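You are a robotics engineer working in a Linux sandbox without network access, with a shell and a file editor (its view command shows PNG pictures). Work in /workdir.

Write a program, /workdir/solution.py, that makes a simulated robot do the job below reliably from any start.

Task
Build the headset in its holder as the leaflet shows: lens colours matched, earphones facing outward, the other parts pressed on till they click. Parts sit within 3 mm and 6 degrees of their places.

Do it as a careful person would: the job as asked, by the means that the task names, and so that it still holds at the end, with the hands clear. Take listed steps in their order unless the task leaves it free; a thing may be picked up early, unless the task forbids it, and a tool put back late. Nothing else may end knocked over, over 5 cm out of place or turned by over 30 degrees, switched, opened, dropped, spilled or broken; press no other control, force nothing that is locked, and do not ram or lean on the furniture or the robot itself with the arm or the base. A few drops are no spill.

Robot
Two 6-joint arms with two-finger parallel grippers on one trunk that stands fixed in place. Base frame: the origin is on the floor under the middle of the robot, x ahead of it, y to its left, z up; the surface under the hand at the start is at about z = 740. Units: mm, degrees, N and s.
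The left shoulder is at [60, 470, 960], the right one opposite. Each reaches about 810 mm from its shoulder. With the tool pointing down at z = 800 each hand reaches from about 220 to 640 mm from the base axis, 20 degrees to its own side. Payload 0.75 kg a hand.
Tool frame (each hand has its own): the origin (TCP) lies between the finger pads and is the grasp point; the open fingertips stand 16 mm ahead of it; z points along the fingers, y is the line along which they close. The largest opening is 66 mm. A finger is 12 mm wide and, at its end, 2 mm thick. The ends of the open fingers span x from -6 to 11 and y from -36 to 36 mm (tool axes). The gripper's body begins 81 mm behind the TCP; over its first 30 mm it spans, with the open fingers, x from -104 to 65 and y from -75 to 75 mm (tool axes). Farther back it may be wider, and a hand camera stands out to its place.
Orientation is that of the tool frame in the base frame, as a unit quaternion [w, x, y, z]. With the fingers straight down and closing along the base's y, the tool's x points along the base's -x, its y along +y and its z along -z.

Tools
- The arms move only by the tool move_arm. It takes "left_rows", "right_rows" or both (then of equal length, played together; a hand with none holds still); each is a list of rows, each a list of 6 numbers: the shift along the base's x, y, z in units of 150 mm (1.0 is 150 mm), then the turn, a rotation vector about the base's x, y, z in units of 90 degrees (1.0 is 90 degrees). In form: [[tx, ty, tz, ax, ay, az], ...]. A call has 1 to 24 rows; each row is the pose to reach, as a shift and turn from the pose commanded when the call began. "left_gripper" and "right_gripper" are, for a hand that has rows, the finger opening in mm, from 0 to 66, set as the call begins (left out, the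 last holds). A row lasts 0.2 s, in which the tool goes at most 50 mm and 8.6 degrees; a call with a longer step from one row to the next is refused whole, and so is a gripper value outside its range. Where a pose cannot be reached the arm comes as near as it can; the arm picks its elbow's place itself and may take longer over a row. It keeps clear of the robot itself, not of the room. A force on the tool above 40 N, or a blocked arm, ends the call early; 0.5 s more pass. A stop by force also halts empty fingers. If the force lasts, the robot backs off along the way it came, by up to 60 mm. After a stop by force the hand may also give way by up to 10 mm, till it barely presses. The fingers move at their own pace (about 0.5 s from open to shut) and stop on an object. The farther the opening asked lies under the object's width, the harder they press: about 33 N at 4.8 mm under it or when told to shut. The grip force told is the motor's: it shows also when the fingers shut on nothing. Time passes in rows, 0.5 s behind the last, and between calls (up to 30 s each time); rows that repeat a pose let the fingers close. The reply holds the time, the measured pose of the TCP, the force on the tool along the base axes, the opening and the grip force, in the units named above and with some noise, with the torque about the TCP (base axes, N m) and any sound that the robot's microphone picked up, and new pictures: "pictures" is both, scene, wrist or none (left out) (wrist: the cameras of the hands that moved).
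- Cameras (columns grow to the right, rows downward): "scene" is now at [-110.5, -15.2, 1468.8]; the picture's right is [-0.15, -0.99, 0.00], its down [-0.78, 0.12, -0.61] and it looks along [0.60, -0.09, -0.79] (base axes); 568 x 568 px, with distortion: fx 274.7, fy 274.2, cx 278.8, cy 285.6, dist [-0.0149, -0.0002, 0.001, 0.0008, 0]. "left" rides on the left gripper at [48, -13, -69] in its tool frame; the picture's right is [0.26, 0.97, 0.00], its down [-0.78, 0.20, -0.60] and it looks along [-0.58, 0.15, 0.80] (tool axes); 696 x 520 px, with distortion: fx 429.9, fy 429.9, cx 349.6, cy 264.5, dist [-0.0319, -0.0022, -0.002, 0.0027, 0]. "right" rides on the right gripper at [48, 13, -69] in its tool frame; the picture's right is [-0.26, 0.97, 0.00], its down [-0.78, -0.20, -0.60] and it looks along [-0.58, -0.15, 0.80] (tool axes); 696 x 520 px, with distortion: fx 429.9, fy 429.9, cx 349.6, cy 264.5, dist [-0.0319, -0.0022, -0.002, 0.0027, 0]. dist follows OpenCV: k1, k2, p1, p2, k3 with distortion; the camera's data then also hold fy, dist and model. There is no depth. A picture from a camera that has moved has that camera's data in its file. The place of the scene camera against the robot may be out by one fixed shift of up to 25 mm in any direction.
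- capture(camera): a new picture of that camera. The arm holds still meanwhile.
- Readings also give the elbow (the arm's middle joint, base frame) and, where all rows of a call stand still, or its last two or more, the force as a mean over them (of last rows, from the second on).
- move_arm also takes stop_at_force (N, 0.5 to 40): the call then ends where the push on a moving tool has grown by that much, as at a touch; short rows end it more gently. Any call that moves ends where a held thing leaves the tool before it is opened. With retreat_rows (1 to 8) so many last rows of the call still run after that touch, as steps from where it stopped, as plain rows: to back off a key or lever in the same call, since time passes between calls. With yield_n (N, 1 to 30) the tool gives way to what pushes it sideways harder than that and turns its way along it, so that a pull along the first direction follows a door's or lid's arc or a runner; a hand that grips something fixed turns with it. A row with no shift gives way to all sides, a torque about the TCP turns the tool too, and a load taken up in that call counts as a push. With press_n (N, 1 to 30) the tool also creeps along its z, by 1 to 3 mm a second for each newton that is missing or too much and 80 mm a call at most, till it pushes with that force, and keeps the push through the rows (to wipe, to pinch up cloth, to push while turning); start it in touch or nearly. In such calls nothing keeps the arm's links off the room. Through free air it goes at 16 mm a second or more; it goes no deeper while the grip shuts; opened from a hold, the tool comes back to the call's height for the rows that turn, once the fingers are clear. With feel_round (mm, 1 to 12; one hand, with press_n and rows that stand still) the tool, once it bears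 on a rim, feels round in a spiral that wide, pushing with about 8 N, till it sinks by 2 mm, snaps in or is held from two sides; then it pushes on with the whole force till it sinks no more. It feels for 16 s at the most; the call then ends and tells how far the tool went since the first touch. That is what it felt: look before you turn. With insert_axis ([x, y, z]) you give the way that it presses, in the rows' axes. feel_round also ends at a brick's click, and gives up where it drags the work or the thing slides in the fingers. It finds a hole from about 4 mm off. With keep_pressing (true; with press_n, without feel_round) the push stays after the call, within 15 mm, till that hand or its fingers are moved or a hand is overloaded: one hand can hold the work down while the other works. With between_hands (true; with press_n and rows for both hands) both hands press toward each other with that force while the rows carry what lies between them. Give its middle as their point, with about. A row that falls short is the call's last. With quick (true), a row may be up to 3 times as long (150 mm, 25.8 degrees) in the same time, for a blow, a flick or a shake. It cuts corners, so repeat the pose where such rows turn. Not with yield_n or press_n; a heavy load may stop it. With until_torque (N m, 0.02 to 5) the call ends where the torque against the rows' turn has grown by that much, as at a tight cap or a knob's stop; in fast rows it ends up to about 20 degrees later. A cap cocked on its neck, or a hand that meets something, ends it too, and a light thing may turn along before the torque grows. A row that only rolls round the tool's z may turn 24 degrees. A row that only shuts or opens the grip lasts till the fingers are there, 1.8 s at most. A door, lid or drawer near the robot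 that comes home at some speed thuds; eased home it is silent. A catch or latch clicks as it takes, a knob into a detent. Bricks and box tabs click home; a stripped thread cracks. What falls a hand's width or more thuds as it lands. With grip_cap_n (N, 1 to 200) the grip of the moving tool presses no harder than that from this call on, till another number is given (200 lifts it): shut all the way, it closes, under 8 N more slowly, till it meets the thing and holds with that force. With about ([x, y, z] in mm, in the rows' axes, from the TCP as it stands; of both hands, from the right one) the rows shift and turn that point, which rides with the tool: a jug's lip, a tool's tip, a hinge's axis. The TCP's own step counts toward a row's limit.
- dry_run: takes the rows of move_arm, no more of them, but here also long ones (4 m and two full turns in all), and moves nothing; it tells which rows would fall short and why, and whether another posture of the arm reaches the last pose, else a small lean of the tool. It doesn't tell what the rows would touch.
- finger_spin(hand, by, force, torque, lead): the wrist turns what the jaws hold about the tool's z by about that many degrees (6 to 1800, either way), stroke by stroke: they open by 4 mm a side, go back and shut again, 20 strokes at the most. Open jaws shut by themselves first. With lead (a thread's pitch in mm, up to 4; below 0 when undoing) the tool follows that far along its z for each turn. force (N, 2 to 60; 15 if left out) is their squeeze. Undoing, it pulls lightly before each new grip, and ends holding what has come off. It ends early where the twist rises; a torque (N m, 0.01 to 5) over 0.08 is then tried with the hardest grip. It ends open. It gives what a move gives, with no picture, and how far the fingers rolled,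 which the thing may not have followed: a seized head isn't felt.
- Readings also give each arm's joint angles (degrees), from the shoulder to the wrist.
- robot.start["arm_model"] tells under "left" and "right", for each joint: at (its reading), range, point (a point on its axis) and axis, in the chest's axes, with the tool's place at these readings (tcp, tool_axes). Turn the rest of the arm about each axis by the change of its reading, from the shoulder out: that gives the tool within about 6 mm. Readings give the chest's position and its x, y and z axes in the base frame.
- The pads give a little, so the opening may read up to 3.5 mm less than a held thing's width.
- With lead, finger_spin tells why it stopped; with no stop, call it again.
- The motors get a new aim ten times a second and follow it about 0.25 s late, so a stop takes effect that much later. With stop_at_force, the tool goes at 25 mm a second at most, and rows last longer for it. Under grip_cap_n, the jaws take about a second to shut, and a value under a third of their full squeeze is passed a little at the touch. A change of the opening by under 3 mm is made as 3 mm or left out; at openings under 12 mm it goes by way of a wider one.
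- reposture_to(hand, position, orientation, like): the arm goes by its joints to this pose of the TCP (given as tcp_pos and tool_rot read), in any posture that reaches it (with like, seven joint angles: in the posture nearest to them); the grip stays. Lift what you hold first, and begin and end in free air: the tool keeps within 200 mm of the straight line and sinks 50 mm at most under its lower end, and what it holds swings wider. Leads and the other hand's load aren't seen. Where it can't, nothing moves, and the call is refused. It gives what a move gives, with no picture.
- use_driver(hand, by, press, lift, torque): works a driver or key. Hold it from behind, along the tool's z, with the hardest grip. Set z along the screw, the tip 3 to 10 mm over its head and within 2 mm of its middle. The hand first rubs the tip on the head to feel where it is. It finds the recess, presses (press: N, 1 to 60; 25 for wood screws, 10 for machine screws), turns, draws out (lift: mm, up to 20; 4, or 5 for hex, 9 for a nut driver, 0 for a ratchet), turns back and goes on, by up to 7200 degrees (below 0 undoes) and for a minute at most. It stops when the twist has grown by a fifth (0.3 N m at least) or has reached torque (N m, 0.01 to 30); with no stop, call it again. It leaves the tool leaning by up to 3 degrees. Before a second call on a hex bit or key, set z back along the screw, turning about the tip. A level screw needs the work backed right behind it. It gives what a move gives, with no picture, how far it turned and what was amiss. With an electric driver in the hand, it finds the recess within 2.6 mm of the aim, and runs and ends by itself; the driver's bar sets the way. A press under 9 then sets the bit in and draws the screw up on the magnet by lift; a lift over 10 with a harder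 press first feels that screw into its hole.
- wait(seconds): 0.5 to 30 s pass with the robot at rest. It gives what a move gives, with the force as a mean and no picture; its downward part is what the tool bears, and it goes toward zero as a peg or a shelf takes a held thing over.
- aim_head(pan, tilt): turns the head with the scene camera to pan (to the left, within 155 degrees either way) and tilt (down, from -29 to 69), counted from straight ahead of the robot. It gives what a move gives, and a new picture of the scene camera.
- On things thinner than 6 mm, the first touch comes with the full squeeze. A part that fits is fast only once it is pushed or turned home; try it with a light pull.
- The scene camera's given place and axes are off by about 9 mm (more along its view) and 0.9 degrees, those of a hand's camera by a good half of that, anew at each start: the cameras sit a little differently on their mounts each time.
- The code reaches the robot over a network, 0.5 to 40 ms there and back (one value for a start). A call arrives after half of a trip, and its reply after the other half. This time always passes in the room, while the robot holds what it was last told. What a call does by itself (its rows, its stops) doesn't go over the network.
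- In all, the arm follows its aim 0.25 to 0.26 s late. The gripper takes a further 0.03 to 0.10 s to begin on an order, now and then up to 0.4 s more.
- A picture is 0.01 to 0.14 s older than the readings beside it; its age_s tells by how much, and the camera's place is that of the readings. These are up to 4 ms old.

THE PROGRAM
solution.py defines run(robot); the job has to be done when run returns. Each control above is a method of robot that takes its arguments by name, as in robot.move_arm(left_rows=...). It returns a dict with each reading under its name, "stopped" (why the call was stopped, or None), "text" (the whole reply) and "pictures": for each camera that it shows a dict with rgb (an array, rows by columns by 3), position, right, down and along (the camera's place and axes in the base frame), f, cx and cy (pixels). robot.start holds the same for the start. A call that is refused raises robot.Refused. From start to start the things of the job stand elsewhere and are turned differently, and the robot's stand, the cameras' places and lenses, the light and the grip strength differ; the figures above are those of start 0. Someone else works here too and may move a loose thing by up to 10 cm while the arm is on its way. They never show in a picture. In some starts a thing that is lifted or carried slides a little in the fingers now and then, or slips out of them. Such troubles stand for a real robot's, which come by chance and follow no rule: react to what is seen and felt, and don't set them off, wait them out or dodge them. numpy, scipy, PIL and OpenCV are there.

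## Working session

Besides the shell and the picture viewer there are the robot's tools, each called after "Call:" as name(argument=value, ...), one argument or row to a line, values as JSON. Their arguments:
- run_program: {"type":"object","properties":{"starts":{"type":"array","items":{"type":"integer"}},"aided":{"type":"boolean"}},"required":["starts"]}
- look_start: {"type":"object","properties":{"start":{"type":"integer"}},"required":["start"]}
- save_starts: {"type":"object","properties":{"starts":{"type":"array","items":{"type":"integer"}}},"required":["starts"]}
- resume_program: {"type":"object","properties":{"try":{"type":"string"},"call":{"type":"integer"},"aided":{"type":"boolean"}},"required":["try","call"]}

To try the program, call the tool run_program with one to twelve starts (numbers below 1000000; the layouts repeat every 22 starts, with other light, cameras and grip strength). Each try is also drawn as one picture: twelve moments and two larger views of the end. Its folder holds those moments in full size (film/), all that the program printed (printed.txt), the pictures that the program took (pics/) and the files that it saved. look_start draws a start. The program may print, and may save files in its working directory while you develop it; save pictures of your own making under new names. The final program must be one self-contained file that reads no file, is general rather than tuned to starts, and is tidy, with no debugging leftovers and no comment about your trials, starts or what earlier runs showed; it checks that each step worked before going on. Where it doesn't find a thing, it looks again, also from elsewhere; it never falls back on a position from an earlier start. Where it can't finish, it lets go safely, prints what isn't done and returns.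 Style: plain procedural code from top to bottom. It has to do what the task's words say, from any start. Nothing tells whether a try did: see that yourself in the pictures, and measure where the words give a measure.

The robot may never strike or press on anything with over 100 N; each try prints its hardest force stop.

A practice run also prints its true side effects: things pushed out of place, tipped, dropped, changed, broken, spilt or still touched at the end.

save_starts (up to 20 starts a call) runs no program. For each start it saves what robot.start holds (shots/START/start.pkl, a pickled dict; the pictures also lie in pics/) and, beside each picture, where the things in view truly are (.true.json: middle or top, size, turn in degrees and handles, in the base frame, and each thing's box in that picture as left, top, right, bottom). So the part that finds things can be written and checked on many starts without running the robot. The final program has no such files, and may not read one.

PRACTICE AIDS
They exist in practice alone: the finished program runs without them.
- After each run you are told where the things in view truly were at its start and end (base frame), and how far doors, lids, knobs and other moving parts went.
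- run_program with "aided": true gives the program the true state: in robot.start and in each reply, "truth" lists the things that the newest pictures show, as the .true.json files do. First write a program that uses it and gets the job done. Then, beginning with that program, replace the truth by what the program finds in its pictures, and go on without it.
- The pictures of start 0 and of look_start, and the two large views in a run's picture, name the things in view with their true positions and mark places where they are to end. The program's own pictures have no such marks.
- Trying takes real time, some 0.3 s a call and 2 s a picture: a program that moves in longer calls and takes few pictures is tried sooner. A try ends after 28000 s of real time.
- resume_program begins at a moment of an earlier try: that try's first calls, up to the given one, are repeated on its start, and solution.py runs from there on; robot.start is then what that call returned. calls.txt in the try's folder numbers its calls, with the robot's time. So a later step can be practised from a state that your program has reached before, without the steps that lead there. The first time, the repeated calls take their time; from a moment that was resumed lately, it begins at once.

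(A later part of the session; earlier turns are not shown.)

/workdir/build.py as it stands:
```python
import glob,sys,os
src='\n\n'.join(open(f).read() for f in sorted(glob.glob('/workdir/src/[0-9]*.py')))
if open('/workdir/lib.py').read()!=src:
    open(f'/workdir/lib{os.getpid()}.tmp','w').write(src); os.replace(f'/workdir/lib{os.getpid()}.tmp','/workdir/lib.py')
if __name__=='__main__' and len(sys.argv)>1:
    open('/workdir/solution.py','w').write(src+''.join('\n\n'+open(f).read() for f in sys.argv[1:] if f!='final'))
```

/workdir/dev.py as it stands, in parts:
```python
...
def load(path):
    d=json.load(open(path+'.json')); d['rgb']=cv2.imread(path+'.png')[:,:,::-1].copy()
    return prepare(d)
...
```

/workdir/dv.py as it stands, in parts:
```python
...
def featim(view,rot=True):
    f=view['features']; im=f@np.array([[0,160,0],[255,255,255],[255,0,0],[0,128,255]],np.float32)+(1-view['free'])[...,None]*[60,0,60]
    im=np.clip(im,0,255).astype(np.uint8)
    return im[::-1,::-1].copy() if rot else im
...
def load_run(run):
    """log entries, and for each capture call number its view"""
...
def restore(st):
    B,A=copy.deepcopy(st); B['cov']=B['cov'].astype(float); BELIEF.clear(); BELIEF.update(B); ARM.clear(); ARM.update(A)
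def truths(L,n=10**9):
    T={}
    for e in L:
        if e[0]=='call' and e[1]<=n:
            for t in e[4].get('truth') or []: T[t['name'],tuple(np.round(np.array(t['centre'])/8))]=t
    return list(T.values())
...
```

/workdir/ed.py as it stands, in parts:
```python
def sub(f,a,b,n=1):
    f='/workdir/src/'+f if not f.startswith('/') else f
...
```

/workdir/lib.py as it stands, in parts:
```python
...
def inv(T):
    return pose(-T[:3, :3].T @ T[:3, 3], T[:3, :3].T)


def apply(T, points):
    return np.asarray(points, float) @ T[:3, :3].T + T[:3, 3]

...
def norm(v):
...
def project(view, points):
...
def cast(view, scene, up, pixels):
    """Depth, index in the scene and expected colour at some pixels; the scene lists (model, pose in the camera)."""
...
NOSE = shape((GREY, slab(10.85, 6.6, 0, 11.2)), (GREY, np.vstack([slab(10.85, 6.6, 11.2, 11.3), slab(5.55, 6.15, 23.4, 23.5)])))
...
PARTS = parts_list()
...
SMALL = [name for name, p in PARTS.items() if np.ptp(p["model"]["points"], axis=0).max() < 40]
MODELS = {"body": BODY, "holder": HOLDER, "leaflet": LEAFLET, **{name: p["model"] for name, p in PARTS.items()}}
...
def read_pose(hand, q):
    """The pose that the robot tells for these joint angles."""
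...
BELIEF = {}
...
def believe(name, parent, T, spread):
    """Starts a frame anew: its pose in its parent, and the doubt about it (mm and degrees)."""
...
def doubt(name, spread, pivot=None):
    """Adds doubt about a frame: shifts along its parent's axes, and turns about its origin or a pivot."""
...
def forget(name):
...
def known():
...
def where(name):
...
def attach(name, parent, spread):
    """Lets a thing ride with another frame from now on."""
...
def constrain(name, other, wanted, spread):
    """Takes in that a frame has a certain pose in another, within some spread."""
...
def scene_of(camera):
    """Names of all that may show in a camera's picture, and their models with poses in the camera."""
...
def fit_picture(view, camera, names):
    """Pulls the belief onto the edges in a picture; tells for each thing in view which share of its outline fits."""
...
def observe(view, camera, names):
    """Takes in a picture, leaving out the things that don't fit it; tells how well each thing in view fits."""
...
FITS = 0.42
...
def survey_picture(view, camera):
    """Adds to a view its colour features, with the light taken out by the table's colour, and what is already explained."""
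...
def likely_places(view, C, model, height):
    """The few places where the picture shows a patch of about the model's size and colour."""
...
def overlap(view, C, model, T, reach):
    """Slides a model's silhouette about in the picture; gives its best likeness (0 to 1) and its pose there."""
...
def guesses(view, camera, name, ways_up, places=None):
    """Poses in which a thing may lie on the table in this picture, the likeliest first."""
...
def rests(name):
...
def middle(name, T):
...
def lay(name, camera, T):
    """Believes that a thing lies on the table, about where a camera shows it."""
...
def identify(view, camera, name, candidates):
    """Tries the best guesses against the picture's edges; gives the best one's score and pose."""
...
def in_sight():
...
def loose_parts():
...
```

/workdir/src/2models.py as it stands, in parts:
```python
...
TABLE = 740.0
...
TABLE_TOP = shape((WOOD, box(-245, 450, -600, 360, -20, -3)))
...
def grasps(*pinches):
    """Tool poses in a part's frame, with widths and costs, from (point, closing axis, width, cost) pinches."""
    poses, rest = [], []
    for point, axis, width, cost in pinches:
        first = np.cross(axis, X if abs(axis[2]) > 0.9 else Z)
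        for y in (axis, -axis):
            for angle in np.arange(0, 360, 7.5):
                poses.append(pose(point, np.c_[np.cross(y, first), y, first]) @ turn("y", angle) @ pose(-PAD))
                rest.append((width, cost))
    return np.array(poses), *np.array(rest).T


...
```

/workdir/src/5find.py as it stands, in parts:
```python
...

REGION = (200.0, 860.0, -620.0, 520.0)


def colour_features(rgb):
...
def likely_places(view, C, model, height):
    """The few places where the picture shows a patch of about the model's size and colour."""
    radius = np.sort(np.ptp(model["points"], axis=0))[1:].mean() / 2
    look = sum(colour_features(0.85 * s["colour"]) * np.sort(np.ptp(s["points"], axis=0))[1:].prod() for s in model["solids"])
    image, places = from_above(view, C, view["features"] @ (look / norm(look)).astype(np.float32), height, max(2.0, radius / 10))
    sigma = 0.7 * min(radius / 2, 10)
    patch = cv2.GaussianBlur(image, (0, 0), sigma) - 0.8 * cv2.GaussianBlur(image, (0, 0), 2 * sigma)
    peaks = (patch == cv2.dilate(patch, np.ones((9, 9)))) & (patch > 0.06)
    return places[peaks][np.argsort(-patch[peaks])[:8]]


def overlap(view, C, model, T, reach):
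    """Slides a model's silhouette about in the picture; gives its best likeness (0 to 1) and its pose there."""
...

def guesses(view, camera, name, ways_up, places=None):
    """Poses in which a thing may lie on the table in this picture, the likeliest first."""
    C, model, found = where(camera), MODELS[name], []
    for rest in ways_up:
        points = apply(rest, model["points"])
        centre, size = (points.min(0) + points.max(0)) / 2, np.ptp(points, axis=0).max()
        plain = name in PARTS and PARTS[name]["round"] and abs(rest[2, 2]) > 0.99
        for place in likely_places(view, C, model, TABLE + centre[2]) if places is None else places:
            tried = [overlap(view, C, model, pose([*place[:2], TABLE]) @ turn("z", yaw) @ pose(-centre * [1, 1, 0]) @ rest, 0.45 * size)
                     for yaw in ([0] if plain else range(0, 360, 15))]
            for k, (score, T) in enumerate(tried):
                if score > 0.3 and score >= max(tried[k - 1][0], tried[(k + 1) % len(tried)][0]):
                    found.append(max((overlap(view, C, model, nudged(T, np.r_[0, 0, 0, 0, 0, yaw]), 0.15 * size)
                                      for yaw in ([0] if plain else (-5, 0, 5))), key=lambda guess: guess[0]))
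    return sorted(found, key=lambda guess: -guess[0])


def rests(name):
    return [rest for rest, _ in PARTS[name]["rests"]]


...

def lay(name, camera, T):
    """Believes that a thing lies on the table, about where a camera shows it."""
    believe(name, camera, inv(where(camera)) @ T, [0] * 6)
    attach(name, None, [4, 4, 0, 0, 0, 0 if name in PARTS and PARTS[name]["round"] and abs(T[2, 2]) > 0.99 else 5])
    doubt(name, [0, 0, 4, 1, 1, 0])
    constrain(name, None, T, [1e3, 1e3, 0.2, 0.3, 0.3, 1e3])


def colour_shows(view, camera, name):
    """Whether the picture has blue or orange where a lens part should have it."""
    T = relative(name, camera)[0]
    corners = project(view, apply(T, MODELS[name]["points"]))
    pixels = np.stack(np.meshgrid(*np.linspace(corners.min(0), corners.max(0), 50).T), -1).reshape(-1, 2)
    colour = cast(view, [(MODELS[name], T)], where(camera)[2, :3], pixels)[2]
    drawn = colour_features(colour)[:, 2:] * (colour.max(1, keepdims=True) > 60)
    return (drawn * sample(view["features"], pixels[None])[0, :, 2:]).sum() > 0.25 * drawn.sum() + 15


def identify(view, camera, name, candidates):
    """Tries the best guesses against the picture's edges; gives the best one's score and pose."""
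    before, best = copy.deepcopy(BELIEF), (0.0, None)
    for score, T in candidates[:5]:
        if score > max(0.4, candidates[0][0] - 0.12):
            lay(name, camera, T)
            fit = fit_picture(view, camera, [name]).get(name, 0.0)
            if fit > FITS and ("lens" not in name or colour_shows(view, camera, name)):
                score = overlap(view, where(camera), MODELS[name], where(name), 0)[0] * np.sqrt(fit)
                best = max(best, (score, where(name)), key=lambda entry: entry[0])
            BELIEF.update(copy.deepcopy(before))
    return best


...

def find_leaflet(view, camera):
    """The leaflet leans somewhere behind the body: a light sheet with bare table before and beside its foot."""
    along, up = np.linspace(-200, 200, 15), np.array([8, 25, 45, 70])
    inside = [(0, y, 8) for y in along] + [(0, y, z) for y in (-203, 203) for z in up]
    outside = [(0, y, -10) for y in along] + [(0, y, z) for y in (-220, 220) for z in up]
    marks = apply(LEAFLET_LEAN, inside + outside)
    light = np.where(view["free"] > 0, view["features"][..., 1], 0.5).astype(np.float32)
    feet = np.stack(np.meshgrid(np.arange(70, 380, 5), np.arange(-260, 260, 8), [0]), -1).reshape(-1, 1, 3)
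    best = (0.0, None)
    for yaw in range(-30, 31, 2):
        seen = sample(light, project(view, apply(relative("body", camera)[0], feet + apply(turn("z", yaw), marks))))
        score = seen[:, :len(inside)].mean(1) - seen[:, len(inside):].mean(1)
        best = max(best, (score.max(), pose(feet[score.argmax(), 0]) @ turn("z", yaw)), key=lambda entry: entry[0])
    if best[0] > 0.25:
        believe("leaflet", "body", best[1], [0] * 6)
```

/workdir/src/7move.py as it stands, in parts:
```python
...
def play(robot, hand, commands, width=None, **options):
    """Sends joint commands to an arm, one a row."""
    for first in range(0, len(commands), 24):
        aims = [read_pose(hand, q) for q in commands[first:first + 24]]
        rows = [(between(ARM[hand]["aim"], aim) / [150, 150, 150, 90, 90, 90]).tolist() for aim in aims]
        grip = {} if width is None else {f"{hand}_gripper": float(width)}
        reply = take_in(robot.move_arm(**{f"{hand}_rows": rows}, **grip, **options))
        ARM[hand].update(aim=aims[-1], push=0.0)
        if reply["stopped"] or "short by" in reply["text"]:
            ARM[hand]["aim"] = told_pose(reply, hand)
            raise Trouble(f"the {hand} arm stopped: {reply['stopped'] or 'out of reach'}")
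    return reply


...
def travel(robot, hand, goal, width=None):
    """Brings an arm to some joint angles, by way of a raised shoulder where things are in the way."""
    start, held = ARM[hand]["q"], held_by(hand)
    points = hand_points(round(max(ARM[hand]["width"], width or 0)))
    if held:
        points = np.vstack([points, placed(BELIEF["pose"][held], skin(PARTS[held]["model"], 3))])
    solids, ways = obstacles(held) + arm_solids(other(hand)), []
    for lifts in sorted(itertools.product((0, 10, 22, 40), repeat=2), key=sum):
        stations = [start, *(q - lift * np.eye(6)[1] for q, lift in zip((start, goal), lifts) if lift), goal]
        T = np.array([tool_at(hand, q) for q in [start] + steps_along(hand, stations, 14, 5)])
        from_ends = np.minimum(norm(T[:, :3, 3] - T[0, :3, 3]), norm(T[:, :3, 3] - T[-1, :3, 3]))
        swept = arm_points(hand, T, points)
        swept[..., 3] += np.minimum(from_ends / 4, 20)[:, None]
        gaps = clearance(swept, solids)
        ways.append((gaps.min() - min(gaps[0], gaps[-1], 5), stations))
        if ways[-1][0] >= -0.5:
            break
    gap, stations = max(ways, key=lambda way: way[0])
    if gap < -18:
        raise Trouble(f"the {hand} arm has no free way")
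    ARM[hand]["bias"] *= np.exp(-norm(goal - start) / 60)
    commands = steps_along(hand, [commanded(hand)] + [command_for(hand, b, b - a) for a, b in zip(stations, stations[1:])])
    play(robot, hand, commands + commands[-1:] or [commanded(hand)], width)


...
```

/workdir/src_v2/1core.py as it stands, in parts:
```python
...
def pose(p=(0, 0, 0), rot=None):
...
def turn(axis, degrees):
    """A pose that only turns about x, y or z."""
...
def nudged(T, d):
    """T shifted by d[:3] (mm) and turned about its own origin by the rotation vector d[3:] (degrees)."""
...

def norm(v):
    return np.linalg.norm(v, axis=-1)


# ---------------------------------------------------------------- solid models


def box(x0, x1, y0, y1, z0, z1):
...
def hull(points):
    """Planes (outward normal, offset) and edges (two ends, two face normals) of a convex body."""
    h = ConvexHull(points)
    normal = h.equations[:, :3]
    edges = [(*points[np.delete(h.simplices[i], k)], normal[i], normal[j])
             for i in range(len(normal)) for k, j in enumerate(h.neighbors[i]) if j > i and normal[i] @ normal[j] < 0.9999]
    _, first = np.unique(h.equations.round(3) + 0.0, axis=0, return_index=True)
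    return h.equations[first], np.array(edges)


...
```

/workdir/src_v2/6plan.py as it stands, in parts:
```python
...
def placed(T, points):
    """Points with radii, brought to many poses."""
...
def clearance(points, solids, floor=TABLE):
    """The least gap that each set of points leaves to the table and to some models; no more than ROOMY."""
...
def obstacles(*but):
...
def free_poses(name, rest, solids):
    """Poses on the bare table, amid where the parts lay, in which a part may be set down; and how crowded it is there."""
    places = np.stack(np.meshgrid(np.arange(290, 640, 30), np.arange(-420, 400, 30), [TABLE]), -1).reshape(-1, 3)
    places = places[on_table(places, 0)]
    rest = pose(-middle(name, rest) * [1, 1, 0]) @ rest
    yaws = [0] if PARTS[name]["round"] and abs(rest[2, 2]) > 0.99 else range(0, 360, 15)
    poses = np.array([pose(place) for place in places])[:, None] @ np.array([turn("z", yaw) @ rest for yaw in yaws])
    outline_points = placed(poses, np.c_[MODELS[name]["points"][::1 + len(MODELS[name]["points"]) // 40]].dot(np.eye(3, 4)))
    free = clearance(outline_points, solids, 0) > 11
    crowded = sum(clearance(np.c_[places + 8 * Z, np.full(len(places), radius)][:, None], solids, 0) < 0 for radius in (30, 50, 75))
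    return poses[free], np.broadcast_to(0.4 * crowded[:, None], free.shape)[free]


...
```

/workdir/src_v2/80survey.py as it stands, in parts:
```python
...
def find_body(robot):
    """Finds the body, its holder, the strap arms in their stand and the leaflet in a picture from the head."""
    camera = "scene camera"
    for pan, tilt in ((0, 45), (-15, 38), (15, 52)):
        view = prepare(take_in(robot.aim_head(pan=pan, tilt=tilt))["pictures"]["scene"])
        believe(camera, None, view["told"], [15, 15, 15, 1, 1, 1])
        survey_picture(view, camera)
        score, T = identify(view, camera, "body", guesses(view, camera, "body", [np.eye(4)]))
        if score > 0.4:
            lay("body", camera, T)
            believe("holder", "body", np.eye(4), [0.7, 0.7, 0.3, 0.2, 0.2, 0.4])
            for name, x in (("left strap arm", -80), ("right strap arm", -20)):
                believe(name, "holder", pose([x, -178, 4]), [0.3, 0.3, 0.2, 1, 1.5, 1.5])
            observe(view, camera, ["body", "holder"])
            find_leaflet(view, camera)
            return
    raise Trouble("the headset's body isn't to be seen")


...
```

View /workdir/v/a.png

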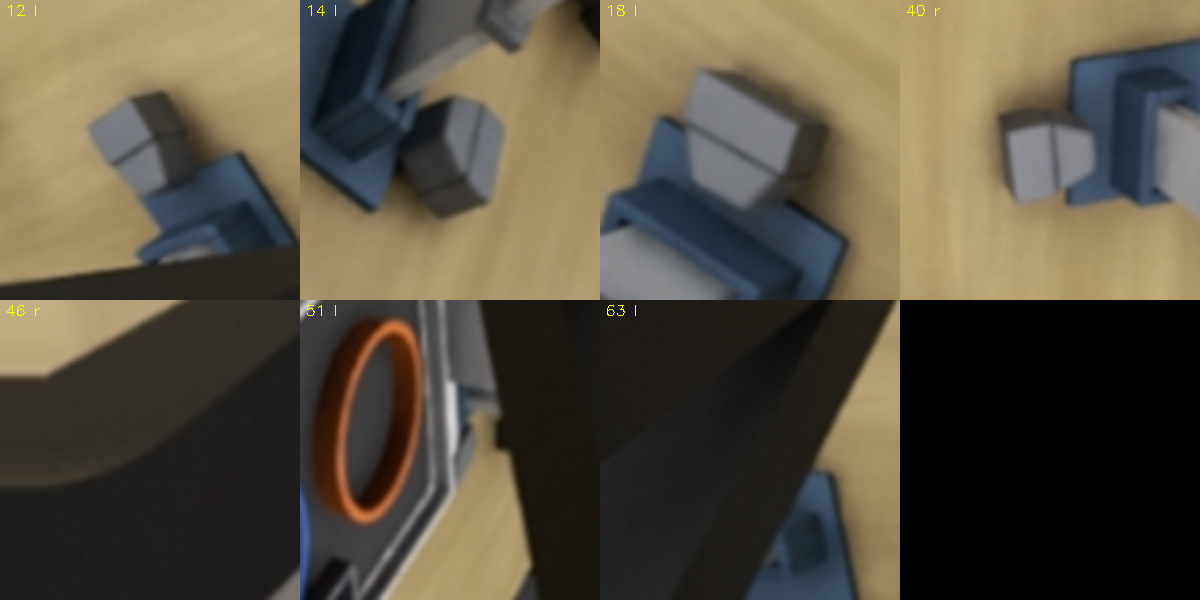

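```bash
cd /workdir; export OMP_NUM_THREADS=1; cat > t_spot.py <<'E'
# detection on recorded survey pictures: all loose parts forgotten (mode 0), or only the one looked for (mode 1, any way up)
from dv import *
import sys
mode=int(sys.argv[1]); rows=[]
for run in sys.argv[3:]:
    L,view=load_run(run); end=[e for e in L if e[0]=='mark'][0]
    TR=truths(L,end[1]); b=[t for t in TR if t['name']=='headset body'][0]
    final=end[3][0]
    for e in [e for e in L if e[0]=='observe' and e[1]<=end[1] and e[2]!='scene camera' and len(e[3])>1]:
        n=e[1]; v=view(n,e[2])
        if mode: restore((final,e[4][1])); observe(v,e[2],in_sight())
        else: restore(e[4]); observe(v,e[2],e[3])
        base=copy.deepcopy(BELIEF); off=where('body')[:3,3]-[*b['centre'][:2],740]
        for name in PARTS:
            if 'strap arm' in name or name=='right earphone' or mode and name not in SMALL: continue
            BELIEF.update(copy.deepcopy(base))
            for m in (loose_parts() if not mode else [name]): forget(m)
            if mode or name=='nose guard': survey_picture(v,e[2])
            t0=time.time(); sc,T=identify(v,e[2],name,guesses(v,e[2],name,rests(name)[:None if mode else 1])); dt=time.time()-t0
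            ts=[np.array(t['centre'])+off for t in TR if t['name'] in name]
            if mode and 'ear' in name and 'right earphone' in known(): ts=[c for c in ts if norm(c-middle('right earphone',where('right earphone')))>20]
            vis=False
            for c in ts:
                q=apply(inv(where(e[2])),c); p=project(v,q)
                if q[2]>0 and (p>25).all() and (p<v['size']-25).all():
                    _,scene,up=scene_of(e[2]); vis|=cast(v,scene,up,p[None])[0][0]>q[2]-15
            d=min([norm((c-middle(name,T))[:2]) for c in ts]+[999]) if T is not None else -1
            rows.append((run,n,name,vis,sc,d,dt,None if T is None else (middle(name,T)-where('body')[:3,3]).round(),None if T is None else int(np.degrees(np.arccos(min(1,T[2,2]))))))
pickle.dump(rows,open(sys.argv[2],'wb'))
E
cat > t_spot2.py <<'E'
import pickle,sys,numpy as np
rows=sum((pickle.load(open(f,'rb')) for f in sys.argv[1:]),[])
for name in dict.fromkeys(r[2] for r in rows):
    R=[r for r in rows if r[2]==name]; good=[r[4] for r in R if 0<=r[5]<15]; bad=sorted([r for r in R if r[5]>=15],key=lambda r:-r[4])
    print(f"{name:19s} visible {sum(r[3] for r in R):3d} hit {len(good):3d} q {np.percentile(good,[10,25,50]).round(2)} t {np.mean([r[6] for r in R]):.2f} false {len(bad)}",*[f"{r[4]:.2f}@{r[0][9:]}:{r[1]}{r[7][:2]}t{r[8]}" for r in bad[:4]])
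print('start8 nose',[(r[1],round(r[4],2),round(r[5])) for r in rows if r[0]=='019_start8' and r[2]=='nose guard' and r[3]])
E
python3 build.py; A="018_start1 018_start2 018_start4 018_start6 019_start3 019_start5"; B="019_start8 019_start9 019_start14 019_start15 019_start18 019_start19"
time (python3 t_spot.py 0 v/s0a.pkl $A & python3 t_spot.py 0 v/s0b.pkl $B; wait); python3 t_spot2.py v/s0a.pkl v/s0b.pkl
```

```text
nose guard          visible  51 hit  45 q [0.74 0.78 0.81] t 1.10 false 35 0.67@3:22[269. 395.]t90 0.63@8:24[ 55. 151.]t89 0.63@8:42[-260. -251.]t90 0.61@2:42[-192. -158.]t89
blue lens barrel    visible  29 hit  29 q [0.5  0.54 0.62] t 0.21 false 0
orange lens barrel  visible  31 hit  33 q [0.48 0.56 0.67] t 0.20 false 0
blue lens ring      visible  49 hit  64 q [0.45 0.57 0.69] t 0.05 false 0
orange lens ring    visible  45 hit  53 q [0.55 0.63 0.75] t 0.05 false 0
face cushion        visible  41 hit  48 q [0.37 0.47 0.61] t 0.61 false 1 0.28@18:14[ -8. 197.]t0
left earphone       visible  69 hit  63 q [0.64 0.72 0.8 ] t 1.10 false 13 0.65@6:16[  -2. -359.]t0 0.63@3:16[  97. -335.]t0 0.62@9:36[-22. 189.]t0 0.61@8:36[-63. 235.]t0
head band           visible  26 hit  25 q [0.43 0.51 0.66] t 0.55 false 1 0.37@4:34[ 86. 424.]t83
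strap dial          visible  46 hit  42 q [0.66 0.78 0.82] t 0.19 false 19 0.61@4:20[-267.  256.]t0 0.61@5:36[-182.  376.]t0 0.58@18:34[126. 381.]t0 0.56@19:40[ 168. -369.]t0
start8 nose [(12, 0.0, -1), (14, 0.0, -1), (18, 0.0, -1), (40, np.float64(0.59), 180)]
real	5m55.422s
user	11m4.946s
sys	0m3.135s
```

```bash
cd /workdir; export OMP_NUM_THREADS=1; cat > t_n8.py <<'E'
from dv import *
L,view=load_run('019_start8'); name='nose guard'; ims=[]
for n in (12,14,18,40):
    e=[e for e in L if e[0]=='observe' and e[1]==n][0]; restore(e[4]); v=view(n,e[2]); observe(v,e[2],e[3]); forget(name)
    survey_picture(v,e[2]); true=apply(where('body'),[387-497,-143-35,9.])
    print(n,'places',[int(norm((p-true)[:2])) for p in likely_places(v,where(e[2]),NOSE,747)])
    g=guesses(v,e[2],name,rests(name)[:1],[true])
    out=[]
    for sc,T in g[:4]:
        b=copy.deepcopy(BELIEF); r=[]
        for loose in (0,1):
            lay(name,e[2],T)
            if loose: doubt(name,[0,0,1.5,7,7,0],middle(name,where(name)))
            f=fit_picture(v,e[2],[name]).get(name,0); r+=[round(f,2),round(overlap(v,where(e[2]),MODELS[name],where(name),0)[0],2),int(np.degrees(np.arccos(where(name)[2,2])))]
            BELIEF.update(copy.deepcopy(b))
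        print('   ',f"{sc:.2f}{(middle(name,T)-true)[:2].round()} axis{T[:2,2].round(1)}{r}")
    p=project(v,apply(inv(where(e[2])),true)); ims.append(cv2.resize(cv2.getRectSubPix(featim(v,False),(100,100),tuple(map(float,p))),None,fx=3,fy=3))
cv2.imwrite('v/a.png',np.hstack(ims))
E
python3 t_n8.py
```

```text
12 places [371, 5, 128, 187, 373, 263, 347, 340]
    0.85[-2. -5.] axis[ 0.1 -1. ][0.65, 0.84, 90, 0.71, 0.85, 98]
    0.84[-3. -1.] axis[-0.2  1. ][0.7, 0.84, 89, 0.71, 0.86, 80]
    0.84[-1. -3.] axis[1.  0.1][0.79, 0.84, 89, 0.8, 0.83, 80]
    0.82[-3. -4.] axis[-1.  -0.1][0.55, 0.82, 89, 0.49, 0.84, 90]
14 places [8, 202, 184, 297, 147, 190, 205, 327]
    0.78[-4. -0.] axis[0.3 1. ][0.51, 0.76, 89, 0.61, 0.78, 82]
    0.77[-7. -3.] axis[-0.9 -0.4][0.42, 0.77, 90, 0.45, 0.78, 98]
    0.77[-4. -2.] axis[ 0.8 -0.6][0.43, 0.76, 89, 0.56, 0.76, 94]
    0.76[-3. -3.] axis[ 0.3 -0.9][0.54, 0.75, 89, 0.54, 0.76, 87]
18 places [215, 502, 507, 484, 5, 559, 533, 271]
    0.66[-5. -0.] axis[-0.7  0.7][0.26, 0.65, 89, 0.4, 0.62, 94]
    0.65[-6. -0.] axis[0.6 0.8][0.29, 0.63, 89, 0.25, 0.63, 85]
    0.65[-7. -3.] axis[ 0.5 -0.9][0.31, 0.65, 90, 0.3, 0.66, 96]
    0.65[-4. -2.] axis[-0.6 -0.8][0.36, 0.65, 90, 0.47, 0.64, 98]
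40 places [3, 439, 196, 164, 331, 389, 183, 164]
    0.76[-4. -1.] axis[0.8 0.6][0.5, 0.75, 89, 0.72, 0.76, 75]
    0.76[-6. -1.] axis[-0.9  0.4][0.31, 0.75, 89, 0.51, 0.75, 93]
    0.75[-4. -3.] axis[ 0.3 -0.9][0.45, 0.75, 90, 0.58, 0.77, 93]
    0.75[-4. -2.] axis[-0.4 -0.9][0.53, 0.75, 90, 0.61, 0.75, 93]
```

View /workdir/v/a.png

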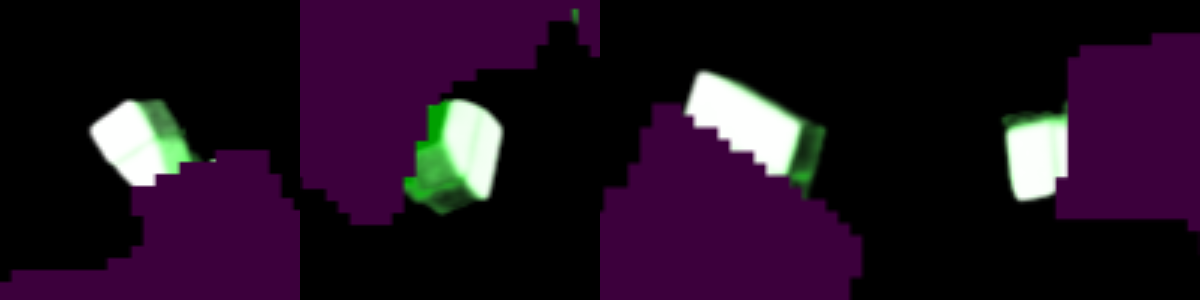

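```bash
cd /workdir; export OMP_NUM_THREADS=1; cp -r src src_v3; cat > /tmp/p1.py <<'E'
from ed import sub
sub('5find.py','''    peaks = (patch == cv2.dilate(patch, np.ones((9, 9)))) & (patch > 0.06)
''','''    peaks = (patch == cv2.dilate(patch, np.ones((9, 9)))) & (patch > 0.06)
    if "body" in known():
        corners = TABLE_TOP["points"] + where("body")[:3, 3]
        peaks &= ((places > corners.min(0) + 8) & (places < corners.max(0) - 8))[..., :2].all(-1)
''')
s=open('src/5find.py').read()
a=s.index('def guesses'); b=s.index('def rests')
s=s[:a]+'''def guesses(view, C, name, ways_up, place):
    """The few likeliest poses of a thing that lies on the table about some place, each with its likeness to the picture."""
    model, found = MODELS[name], []
    for rest in ways_up:
        centre, size = middle(name, rest), np.ptp(apply(rest, model["points"]), axis=0).max()
        tried = [overlap(view, C, model, pose([*place[:2], TABLE]) @ turn("z", yaw) @ pose(-centre * [1, 1, 0]) @ rest, 0.45 * size)
                 for yaw in ([0] if alike_all_round(name, rest) else range(0, 360, 15))]
        for k, (score, T) in enumerate(tried):
            if score > 0.3 and score >= max(tried[k - 1][0], tried[(k + 1) % len(tried)][0]):
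                found.append(max((overlap(view, C, model, nudged(T, np.r_[0, 0, 0, 0, 0, yaw]), 0.15 * size)
                                  for yaw in ([0] if alike_all_round(name, rest) else (-5, 0, 5))), key=first))
    return sorted(found, key=first, reverse=True)[:3 + len(ways_up)]


def alike_all_round(name, T):
    return name in PARTS and PARTS[name]["round"] and abs(T[2, 2]) > 0.95


'''+s[b:]
a=s.index('def lay'); b=s.index('def colour_shows')
s=s[:a]+'''def lay(name, camera, T):
    """Believes that a thing lies on the table, about where a camera shows it; close by another thing, it may lean on that."""
    leaning = name in SMALL and clearance(placed(T, MODELS[name]["points"] @ np.eye(3, 4)), obstacles(name), 0) < 3
    believe(name, camera, inv(where(camera)) @ T, [0] * 6)
    attach(name, None, [4, 4, 0, 0, 0, 0 if alike_all_round(name, T) else 5])
    doubt(name, [0, 0, 4, 9, 9, 0])
    constrain(name, None, T, [1e3, 1e3, 1.5, 9, 9, 1e3] if leaning else [1e3, 1e3, 0.2, 0.3, 0.3, 1e3])


'''+s[b:]
a=s.index('def identify'); b=s.index('def find_leaflet')
s=s[:a]+'''def identify(view, camera, name, ways_up):
    """Tries guesses at a thing's pose against the picture's edges; gives the best score and pose for each likely place."""
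    C, before, found = where(camera), copy.deepcopy(BELIEF), []
    places = likely_places(view, C, MODELS[name], TABLE + middle(name, ways_up[0])[2])
    by_place = sorted(filter(None, (guesses(view, C, name, ways_up, place) for place in places)), key=lambda some: -some[0][0])
    for some in by_place[:4]:
        best = (0.0, some[0][1])
        for T in (T for score, T in some if score > max(0.4, some[0][0] - 0.1, by_place[0][0][0] - 0.25)):
            lay(name, camera, T)
            fit = fit_picture(view, camera, [name]).get(name, 0.0)
            if fit > FITS and ("lens" not in name or colour_shows(view, camera, name)):
                best = max(best, (overlap(view, where(camera), MODELS[name], where(name), 0)[0] * np.sqrt(fit), where(name)), key=first)
            BELIEF.update(copy.deepcopy(before))
        found.append(best)
    return found


def spot_parts(view, camera, names, any_way_up=False):
    """Adds to the belief those of the named parts that a picture shows clearly enough.
    Small ones have to show more clearly, and so has any part at a place where it was wrongly seen before."""
    survey_picture(view, camera)
    found = [(score, T, name) for name in names if name not in known()
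             for score, T in identify(view, camera, name, rests(name)[:None if any_way_up else 1])]
    taken = []
    for score, T, name in sorted(found, key=first, reverse=True):
        enough = (0.68 - 0.08 * any_way_up if name in SMALL else 0.42) + 0.05 * sum(norm(middle(name, T) - place) < 20 for place in MISTAKEN[name])
        if score > enough and name not in known() and all(norm(middle(name, T) - place) > 25 for place in taken):
            lay(name, camera, T)
            fit_picture(view, camera, [name])
            taken.append(middle(name, T))


'''+s[b:]
s=s.replace("key=lambda entry: entry[0]","key=first").replace("REGION = (200.0, 860.0, -620.0, 520.0)\n","REGION = (200.0, 860.0, -620.0, 520.0)\nMISTAKEN = {name: [] for name in PARTS}\n")
open('src/5find.py','w').write(s)
sub('1core.py','''def norm(v):
    return np.linalg.norm(v, axis=-1)
''','''def norm(v):
    return np.linalg.norm(v, axis=-1)


def first(entry):
    return entry[0]
''')
sub('1core.py','''    _, first = np.unique(h.equations.round(3) + 0.0, axis=0, return_index=True)
    return h.equations[first], np.array(edges)''','''    distinct = np.unique(h.equations.round(3) + 0.0, axis=0, return_index=True)[1]
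    return h.equations[distinct], np.array(edges)''')
sub('2models.py','''        first = np.cross(axis, X if abs(axis[2]) > 0.9 else Z)''','''        ahead = np.cross(axis, X if abs(axis[2]) > 0.9 else Z)''')
sub('2models.py','np.c_[np.cross(y, first), y, first]','np.c_[np.cross(y, ahead), y, ahead]')
sub('7move.py','''    for first in range(0, len(commands), 24):
        aims = [read_pose(hand, q) for q in commands[first:first + 24]]''','''    for sent in range(0, len(commands), 24):
        aims = [read_pose(hand, q) for q in commands[sent:sent + 24]]''')
sub('7move.py','max(ways, key=lambda way: way[0])','max(ways, key=first)')
sub('91rake.py','key=lambda entry: entry[0]','key=first')
sub('6plan.py','''yaws = [0] if PARTS[name]["round"] and abs(rest[2, 2]) > 0.99 else''','''yaws = [0] if alike_all_round(name, rest) else''')
sub('80survey.py','''identify(view, camera, "body", guesses(view, camera, "body", [np.eye(4)]))''','''max(identify(view, camera, "body", [np.eye(4)]), key=first, default=(0, None))''')
sub('/workdir/t_spot.py','''sc,T=identify(v,e[2],name,guesses(v,e[2],name,rests(name)[:None if mode else 1])); dt=time.time()-t0''','''F=[f for f in identify(v,e[2],name,rests(name)[:None if mode else 1]) if f[0]>0]; dt=time.time()-t0''')
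sub('/workdir/t_spot.py','''            d=min([norm((c-middle(name,T))[:2]) for c in ts]+[999]) if T is not None else -1
            rows.append((run,n,name,vis,sc,d,dt,None if T is None else (middle(name,T)-where('body')[:3,3]).round(),None if T is None else int(np.degrees(np.arccos(min(1,T[2,2]))))))''',
'''            for k,(sc,T) in enumerate(F or [(0,None)]):
                d=min([norm((c-middle(name,T))[:2]) for c in ts]+[999]) if T is not None else -1
                on='' if T is None else ','.join(t['name'] for t in TR if norm((np.array(t['centre'])+off-middle(name,T))[:2])<22)
                rows.append((run,n,name,vis and k==0,sc,d,dt,None if T is None else (middle(name,T)-where('body')[:3,3]).round(),None if T is None else f"{int(np.degrees(np.arccos(min(1,T[2,2]))))}({on})"))''')
E
python3 /tmp/p1.py; python3 build.py;  A="018_start1 018_start2 018_start4 018_start6 019_start3 019_start5"; B="019_start8 019_start9 019_start14 019_start15 019_start18 019_start19"
time (python3 t_spot.py 0 v/s0a.pkl $A & python3 t_spot.py 0 v/s0b.pkl $B; wait); python3 t_spot2.py v/s0a.pkl v/s0b.pkl
```

```text
nose guard          visible  51 hit  56 q [0.66 0.75 0.79] t 1.08 false 78 0.69@18:12[ -72. -354.]t90(strap dial) 0.63@8:24[ 55. 151.]t89(strap dial) 0.63@5:38[ 133. -355.]t90() 0.63@5:38[ 133. -355.]t90()
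blue lens barrel    visible  29 hit  29 q [0.5  0.54 0.62] t 0.16 false 0
orange lens barrel  visible  31 hit  34 q [0.46 0.56 0.66] t 0.15 false 0
blue lens ring      visible  49 hit  68 q [0.45 0.58 0.7 ] t 0.04 false 0
orange lens ring    visible  45 hit  54 q [0.55 0.63 0.76] t 0.04 false 0
face cushion        visible  41 hit  64 q [0.36 0.47 0.61] t 0.38 false 2 0.29@14:16[  97. -570.]t0(short divider) 0.27@5:40[  93. -580.]t0(short divider)
left earphone       visible  69 hit  94 q [0.62 0.68 0.75] t 1.02 false 51 0.66@3:16[  99. -326.]t0() 0.65@6:16[  -2. -359.]t0() 0.63@3:16[  97. -335.]t0() 0.62@9:36[-22. 189.]t0()
head band           visible  26 hit  29 q [0.41 0.49 0.66] t 0.19 false 1 0.32@5:12[  85. -230.]t83(head band)
strap dial          visible  46 hit  43 q [0.65 0.77 0.82] t 0.15 false 31 0.56@19:40[ 168. -369.]t0() 0.54@15:36[-123.  252.]t0() 0.53@15:12[  93. -536.]t0() 0.51@15:40[ 141. -316.]t0()
start8 nose [(12, np.float64(0.59), 371), (14, np.float64(0.6), 5), (18, 0, -1), (40, np.float64(0.66), 1)]
real	4m38.298s
user	8m39.222s
sys	0m2.333s
```

```bash
cd /workdir; grep -v ' obs ' runs/019_start19/notes.txt | awk -F'[][ ]' '$2>=289 && $2<=400' | cut -c1-190 | sed 's/<497,-1[0-9],777 y-90 t0 f748>//'
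```

```text
[289 510] MARK build left strap arm
[289 510] PLAN left strap arm 5.15 left 475 body [ 0. 87. 48.] 
[289 510] TAKE left strap arm left 475 lean 53
[299 521]  grip 0.74 4.9 [ 407. -187.  839.] <409,-192,838 y0 t7 f774> <498,-15,777 y-90 t0 f748>
[299 521] INSERT left strap arm left lean 53 [ 57.  34.  87. -67.  46. -77.]
[302 532]  grip 0.8 4.9 [-0.   0.6 42.6  0.2  0.3  0. ] <499,73,893 y90 t1 f829> <498,-15,777 y-90 t0 f748>
[302 532]  catch [ 1. -1.]
[307 537]   bear l 4 [-1.  3.  5.] [-0.2  0.5 20.   6.   5.6 -0.1] <505,65,870 y90 t7 f805> <498,-15,777 y-90 t0 f748>
[308 539]   bear l 4 [-6.  6.  5.] [ 1.4 -2.  20.1  6.2  6.1 -0.1] <507,63,870 y90 t8 f805> <498,-15,777 y-90 t0 f748>
[309 541]   bear l 4 [ 4. -4.  2.] [ 3.  -2.8 18.7 -0.2 -0.3 -0. ] <501,69,870 y91 t2 f806> <498,-15,777 y-90 t0 f748>
[310 541]  grip 0.81 4.9 [ 1.6 -2.4 19.7  0.3  0.4  0.1] <501,69,870 y91 t2 f806> <498,-15,777 y-90 t0 f748>
[311 543]   bear l 7 [ 2. -4.  8.] [ 1.2 -1.7 19.8 -0.6 -0.2  0.4] <500,71,870 y91 t2 f806> <498,-15,777 y-90 t0 f748>
[312 545]   bear l 12 [ 2. -4.  9.] [ 0.7 -0.6 19.4 -0.9  0.4  0.6] <501,72,870 y91 t3 f806> <498,-15,777 y-90 t0 f748>
[313 547]   bear l 6 [-4.  6.  9.] [ 0.9 -1.  19.4 -1.2  0.5  1.1] <501,72,870 y92 t3 f806> <498,-15,777 y-90 t0 f748>
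[314 547]  grip 0.79 4.9 [-1.1 -1.4 20.1 -1.6  1.2  0.9] <501,72,870 y92 t3 f806> <498,-15,777 y-90 t0 f748>
[316 548]  grip 0.8 4.9 [-0.1 -0.9 25.8  0.4 -0.  -0.3] <501,70,876 y90 t3 f811> <498,-15,777 y-90 t0 f748>
[316 548]  catch [-1.  1.]
[321 554]   bear l 4 [-0. -0.  6.] [ 2.9 -3.8 20.6 -6.8 -6.5  0.2] <496,75,871 y90 t12 f805> <498,-15,777 y-90 t0 f748>
[322 556]   bear l 4 [ 3. -3.  1.] [-1.9  1.7 18.  -6.7 -6.   0.5] <492,80,868 y91 t11 f802> <498,-15,777 y-90 t0 f748>
[323 558]   bear l 4 [-5.  4.  7.] [-2.9  1.4 19.3 -0.  -0.1 -0. ] <497,73,869 y91 t3 f805> <498,-15,777 y-90 t0 f748>
[324 558]  grip 0.8 4.9 [-3.3  1.9 19.3 -0.  -0.3 -0.2] <497,73,869 y91 t3 f805> <498,-15,777 y-90 t0 f748>
[325 560]   bear l 7 [-0. -1.  6.] [-1.9 -0.7 19.4 -0.3  0.1  0.2] <499,71,870 y91 t2 f805> <498,-15,777 y-90 t0 f748>
[326 562]   bear l 12 [ 2. -5. 10.] [-1.9 -0.4 19.3 -0.8  0.5  0.5] <499,72,870 y91 t2 f805> <498,-15,777 y-90 t0 f748>
[327 564]   bear l 6 [-1. -1.  8.] [-1.7 -0.6 19.4 -1.1  0.6  0.7] <500,72,870 y92 t2 f805> <498,-15,777 y-90 t0 f748>
[328 564]  grip 0.8 4.9 [-2.8 -0.1 20.1 -0.9  1.   0.8] <500,72,870 y92 t2 f805> <498,-15,777 y-90 t0 f748>
[330 565]  grip 0.77 4.9 [-0.4  2.1 26.1  1.   0.3 -0.3] <502,71,875 y91 t3 f811> <498,-15,777 y-90 t0 f748>
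[330 565]  catch [ 1. -1.]
[334 569]   bear l 4 [ 0. -2.  7.] [-0.8 -0.5 21.7  5.8  5.8 -0.1] <507,63,870 y91 t6 f805> <498,-15,777 y-90 t0 f748>
[335 571]   bear l 4 [-6.  7.  6.] [ 1.2 -1.8 21.7  6.4  6.1 -0.1] <509,62,870 y91 t8 f805> <498,-15,777 y-90 t0 f748>
[336 573]   bear l 4 [ 4. -5.  2.] [ 3.  -2.4 20.4 -0.3  0.   0.2] <504,69,870 y91 t2 f806> <498,-15,777 y-90 t0 f748>
[337 573]  grip 0.79 4.9 [ 3.4 -1.5 20.6  0.2 -0.1  0.3] <504,69,870 y91 t2 f806> <498,-15,777 y-90 t0 f748>
[338 575]   bear l 7 [ 3. -2.  7.] [ 2.1  0.1 20.4 -0.7 -0.1  0.6] <503,71,870 y92 t3 f806> <498,-15,777 y-90 t0 f748>
[339 577]   bear l 12 [ 4. -3.  9.] [ 0.1  0.9 20.3 -0.8  0.5  0.8] <501,71,870 y92 t3 f806> <498,-15,777 y-90 t0 f748>
[340 579]   bear l 6 [-1.  4.  6.] [ 0.1  1.  20.2 -1.   0.7  1.4] <502,72,870 y92 t3 f806> <498,-15,777 y-90 t0 f748>
[341 579]  grip 0.78 4.9 [-1.8 -0.2 20.6 -1.7  1.5  1.3] <502,72,870 y92 t3 f806> <498,-15,777 y-90 t0 f748>
[343 580]  grip 0.79 4.9 [-0.9 -2.  27.1  0.1 -0.2 -0. ] <500,68,877 y91 t3 f812> <498,-15,777 y-90 t0 f748>
[343 580]  catch [1. 1.]
[347 585]   bear l 4 [1. 0. 6.] [-1.3 -3.4 21.2 -6.6  5.9  0.2] <506,74,870 y92 t8 f805> <498,-15,777 y-90 t0 f748>
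[348 587]   bear l 4 [ 1. -4.  4.] [-0.9 -2.  20.9 -6.5  6.1 -0.2] <507,75,870 y91 t9 f805> <498,-15,777 y-90 t0 f748>
[349 589]   bear l 4 [-5.  5.  3.] [ 0.3  0.3 20.  -0.6  0.1  0.4] <501,71,870 y91 t3 f806> <498,-15,777 y-90 t0 f748>
[350 589]  grip 0.78 4.9 [-0.5 -0.9 20.3 -1.3  0.3  0.4] <501,71,870 y91 t3 f806> <498,-15,777 y-90 t0 f748>
[351 591]   bear l 7 [ 1. -2.  6.] [-1.6 -1.5 20.3 -0.8  0.2  0.4] <500,70,870 y91 t3 f806> <498,-15,777 y-90 t0 f748>
[352 593]   bear l 12 [ 3. -5.  9.] [-2.8 -1.1 20.2 -0.9  0.4  0.7] <499,71,870 y92 t2 f806> <498,-15,777 y-90 t0 f748>
[353 595]   bear l 6 [-0.  1.  6.] [-3.  -1.  20.1 -1.1  0.6  1. ] <499,71,870 y92 t2 f806> <498,-15,777 y-90 t0 f748>
[354 595]  grip 0.77 4.9 [-3.4 -0.6 20.6 -1.   0.8  1.1] <499,71,870 y92 t2 f806> <498,-15,777 y-90 t0 f748>
[356 596]  grip 0.77 4.9 [-1.1  1.  26.8  0.5  0.5  0. ] <501,71,876 y91 t2 f811> <498,-15,777 y-90 t0 f748>
[356 596] TROUBLE the left strap arm doesn't go in
[357 598] PUT BACK left strap arm
[357 598] INSERT left strap arm left lean 55 [ 55.  69.  29.  45.  39. 123.]
[360 608]  grip 0.71 4.9 [-0.1  2.1 38.   0.8 -0.2  0.3] <415,-197,844 y1 t2 f779> <498,-15,777 y-90 t0 f748>
[360 608] TROUBLE the left strap arm doesn't go in
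[361 609] PUT BACK left strap arm
[361 609] INSERT left strap arm left lean 56 [ 55.  69.  29.  46.  39. 122.]
[363 610]  grip 0.7 4.9 [ 1.8  1.9 41.8  0.2 -0.1  0.3] <417,-196,848 y1 t3 f783> <498,-15,777 y-90 t0 f748>
[363 610] TROUBLE the left strap arm doesn't go in
[364 612] PUT BACK left strap arm
[364 612] INSERT left strap arm left lean 56 [ 55.  69.  30.  47.  39. 122.]
[366 613]  grip 0.7 4.9 [ 0.5  0.3 43.  -0.3 -0.1  0.1] <416,-197,849 y1 t4 f785> <498,-15,777 y-90 t0 f748>
[366 613]  catch [-1.  1.]
[370 617]   bear l 4 [-3.  4.  4.] [ 2.6 -2.5 18.6 -6.3 -6.4 -0.1] <411,-194,825 y1 t11 f759> <498,-15,777 y-90 t0 f748>
[371 619]   bear l 4 [ 6. -9. -1.] [-0.   1.3 17.7 -6.4 -6.3 -0. ] <409,-190,824 y2 t12 f758> <498,-15,777 y-90 t0 f748>
[372 621]   bear l 4 [-7.  7.  6.] [ 0.8  3.8 19.2  0.2  0.4  0.1] <417,-195,825 y2 t4 f761> <498,-15,777 y-90 t0 f748>
[373 621]  grip 0.71 4.9 [ 1.2  3.3 19.1  0.   0.   0.3] <417,-195,825 y2 t4 f761> <498,-15,777 y-90 t0 f748>
[374 624]   bear l 7 [-4.  6.  5.] [ 1.3  2.  19.1  0.3 -0.4 -0.1] <416,-196,825 y1 t3 f761> <498,-15,777 y-90 t0 f748>
[375 625]   bear l 6 [-5.  5.  3.] [ 1.   2.5 19.3  0.5 -0.3 -0.1] <416,-196,826 y1 t3 f761> <498,-15,777 y-90 t0 f748>
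[376 625]  grip 0.71 4.9 [ 1.   3.  19.2  0.5 -0.2 -0.2] <416,-196,826 y1 t3 f761> <498,-15,777 y-90 t0 f748>
[378 626]  grip 0.71 4.9 [ 0.9  0.  29.6 -0.1  0.2  0.4] <416,-198,836 y2 t4 f771> <498,-15,777 y-90 t0 f748>
[378 626] TROUBLE the left strap arm doesn't go in
[379 628] PUT BACK left strap arm
[379 628] INSERT left strap arm left lean 56 [ 55.  69.  29.  46.  39. 122.]
[381 629]  grip 0.72 4.9 [ 1.7  0.9 42.5  0.   0.   0.3] <417,-197,849 y2 t4 f784> <498,-15,777 y-90 t0 f748>
[381 629] TROUBLE the left strap arm doesn't go in
[382 630] PUT BACK left strap arm
[382 630] INSERT left strap arm left lean 56 [ 54.  69.  29.  46.  39. 122.]
[384 632]  grip 0.71 4.9 [ 1.3 -1.2 47.9 -0.5 -0.3  0.4] <416,-199,854 y2 t4 f789> <498,-15,777 y-90 t0 f748>
[384 632] TROUBLE the left strap arm doesn't go in
[385 633] PUT BACK left strap arm
[385 633] INSERT left strap arm left lean 56 [ 55.  69.  29.  46.  39. 122.]
[387 634]  grip 0.72 4.9 [ 2.1 -0.4 46.5 -0.6 -0.3  0.2] <417,-198,853 y1 t4 f788> <498,-15,777 y-90 t0 f748>
[387 634] TROUBLE the left strap arm doesn't go in
[387 634] END {'clicks': 6, 'pops': 0}
```

```bash
cd /workdir; export OMP_NUM_THREADS=1; cat > t_catch.py <<'E'
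import re,sys,glob,numpy as np
np.set_printoptions(precision=1,suppress=True,linewidth=200)
out={}
for f in sorted(sum((glob.glob(f'runs/{p}*/notes.txt') for p in sys.argv[1:]),[])):
    L=[l for l in open(f) if ' obs ' not in l and '  !' not in l]
    for i,l in enumerate(L):
        if 'INSERT' in l: name=re.search(r'INSERT (.*) (left|right) lean',l)[1].split()[-1]
        if ' catch ' in l and 'bear' in L[i+3]:
            v=lambda s,k=-1:np.array(re.findall(r'\[([^\]]*)\]',s)[k].split(),float)
            way=v(l); a=v(L[i+1])[:3]; b=v(L[i+2])[:3]; c=v(L[i+3])[:3]
            out.setdefault(name,[]).append((f.split('/')[1][2:].replace('_start',':'),way,a,b,c))
for n,R in out.items():
    miss=np.array([(a[:2]+2.5*w) for _,w,a,b,c in R]); W=np.array([w for _,w,*_ in R])
    along=(miss*W).sum(1)/np.linalg.norm(W,axis=1)
    print(n,len(R),'miss',np.percentile(np.linalg.norm(miss,axis=1),[50,75,90,100]),'along',np.percentile(along,[0,10,50,90,100]),'end',np.percentile([np.linalg.norm(r[4][:2]) for r in R],[50,90,100]))
E
python3 t_catch.py 018 019; python3 - <<'E'
import pickle
print([(r[1],round(r[4],2),round(r[5])) for r in pickle.load(open('/workdir/v/s0b.pkl','rb')) if r[0]=='019_start8' and r[2]=='nose guard' and r[4]>0])
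E
```

```text
arm 30 miss [1.7 2.1 2.5 3.4] along [-1.9 -1.2  0.7  2.4  3.3] end [3.8 4.9 5.6]
guard 11 miss [1.1 1.4 2.  3. ] along [-1.5 -1.4 -0.3  1.2  3. ] end [ 1.9  4.2 17.2]
barrel 22 miss [1.2 1.9 2.2 2.7] along [-1.5 -0.   1.   2.   2.7] end [1.5 2.8 3. ]
ring 22 miss [0.7 1.  1.1 1.4] along [-1.4 -1.1 -0.3  0.6  0.9] end [0.7 1.3 1.8]
cushion 11 miss [1.3 1.8 2.  2.3] along [-0.6 -0.1  0.5  1.7  2.1] end [1.7 2.5 2.6]
earphone 20 miss [0.9 1.1 1.6 1.7] along [-1.5 -0.6 -0.2  0.8  1.5] end [0.9 1.5 2.2]
band 10 miss [1.2 1.4 1.8 2.4] along [-1.2 -0.6  0.1  0.5  1.1] end [1.  1.6 1.8]
dial 12 miss [0.6 1.6 1.7 2.2] along [-2.  -1.6 -0.3  0.3  0.4] end [0.9 2.1 2.6]
[(12, np.float64(0.59), 371), (12, np.float64(0.73), 2), (14, np.float64(0.6), 5), (20, np.float64(0.47), 502), (24, np.float64(0.63), 368), (36, np.float64(0.44), 453), (38, np.float64(0.53), 347), (40, np.float64(0.66), 1), (40, np.float64(0.48), 394), (40, np.float64(0.43), 407), (42, np.float64(0.36), 181), (44, np.float64(0.45), 443), (44, np.float64(0.44), 390)]
```

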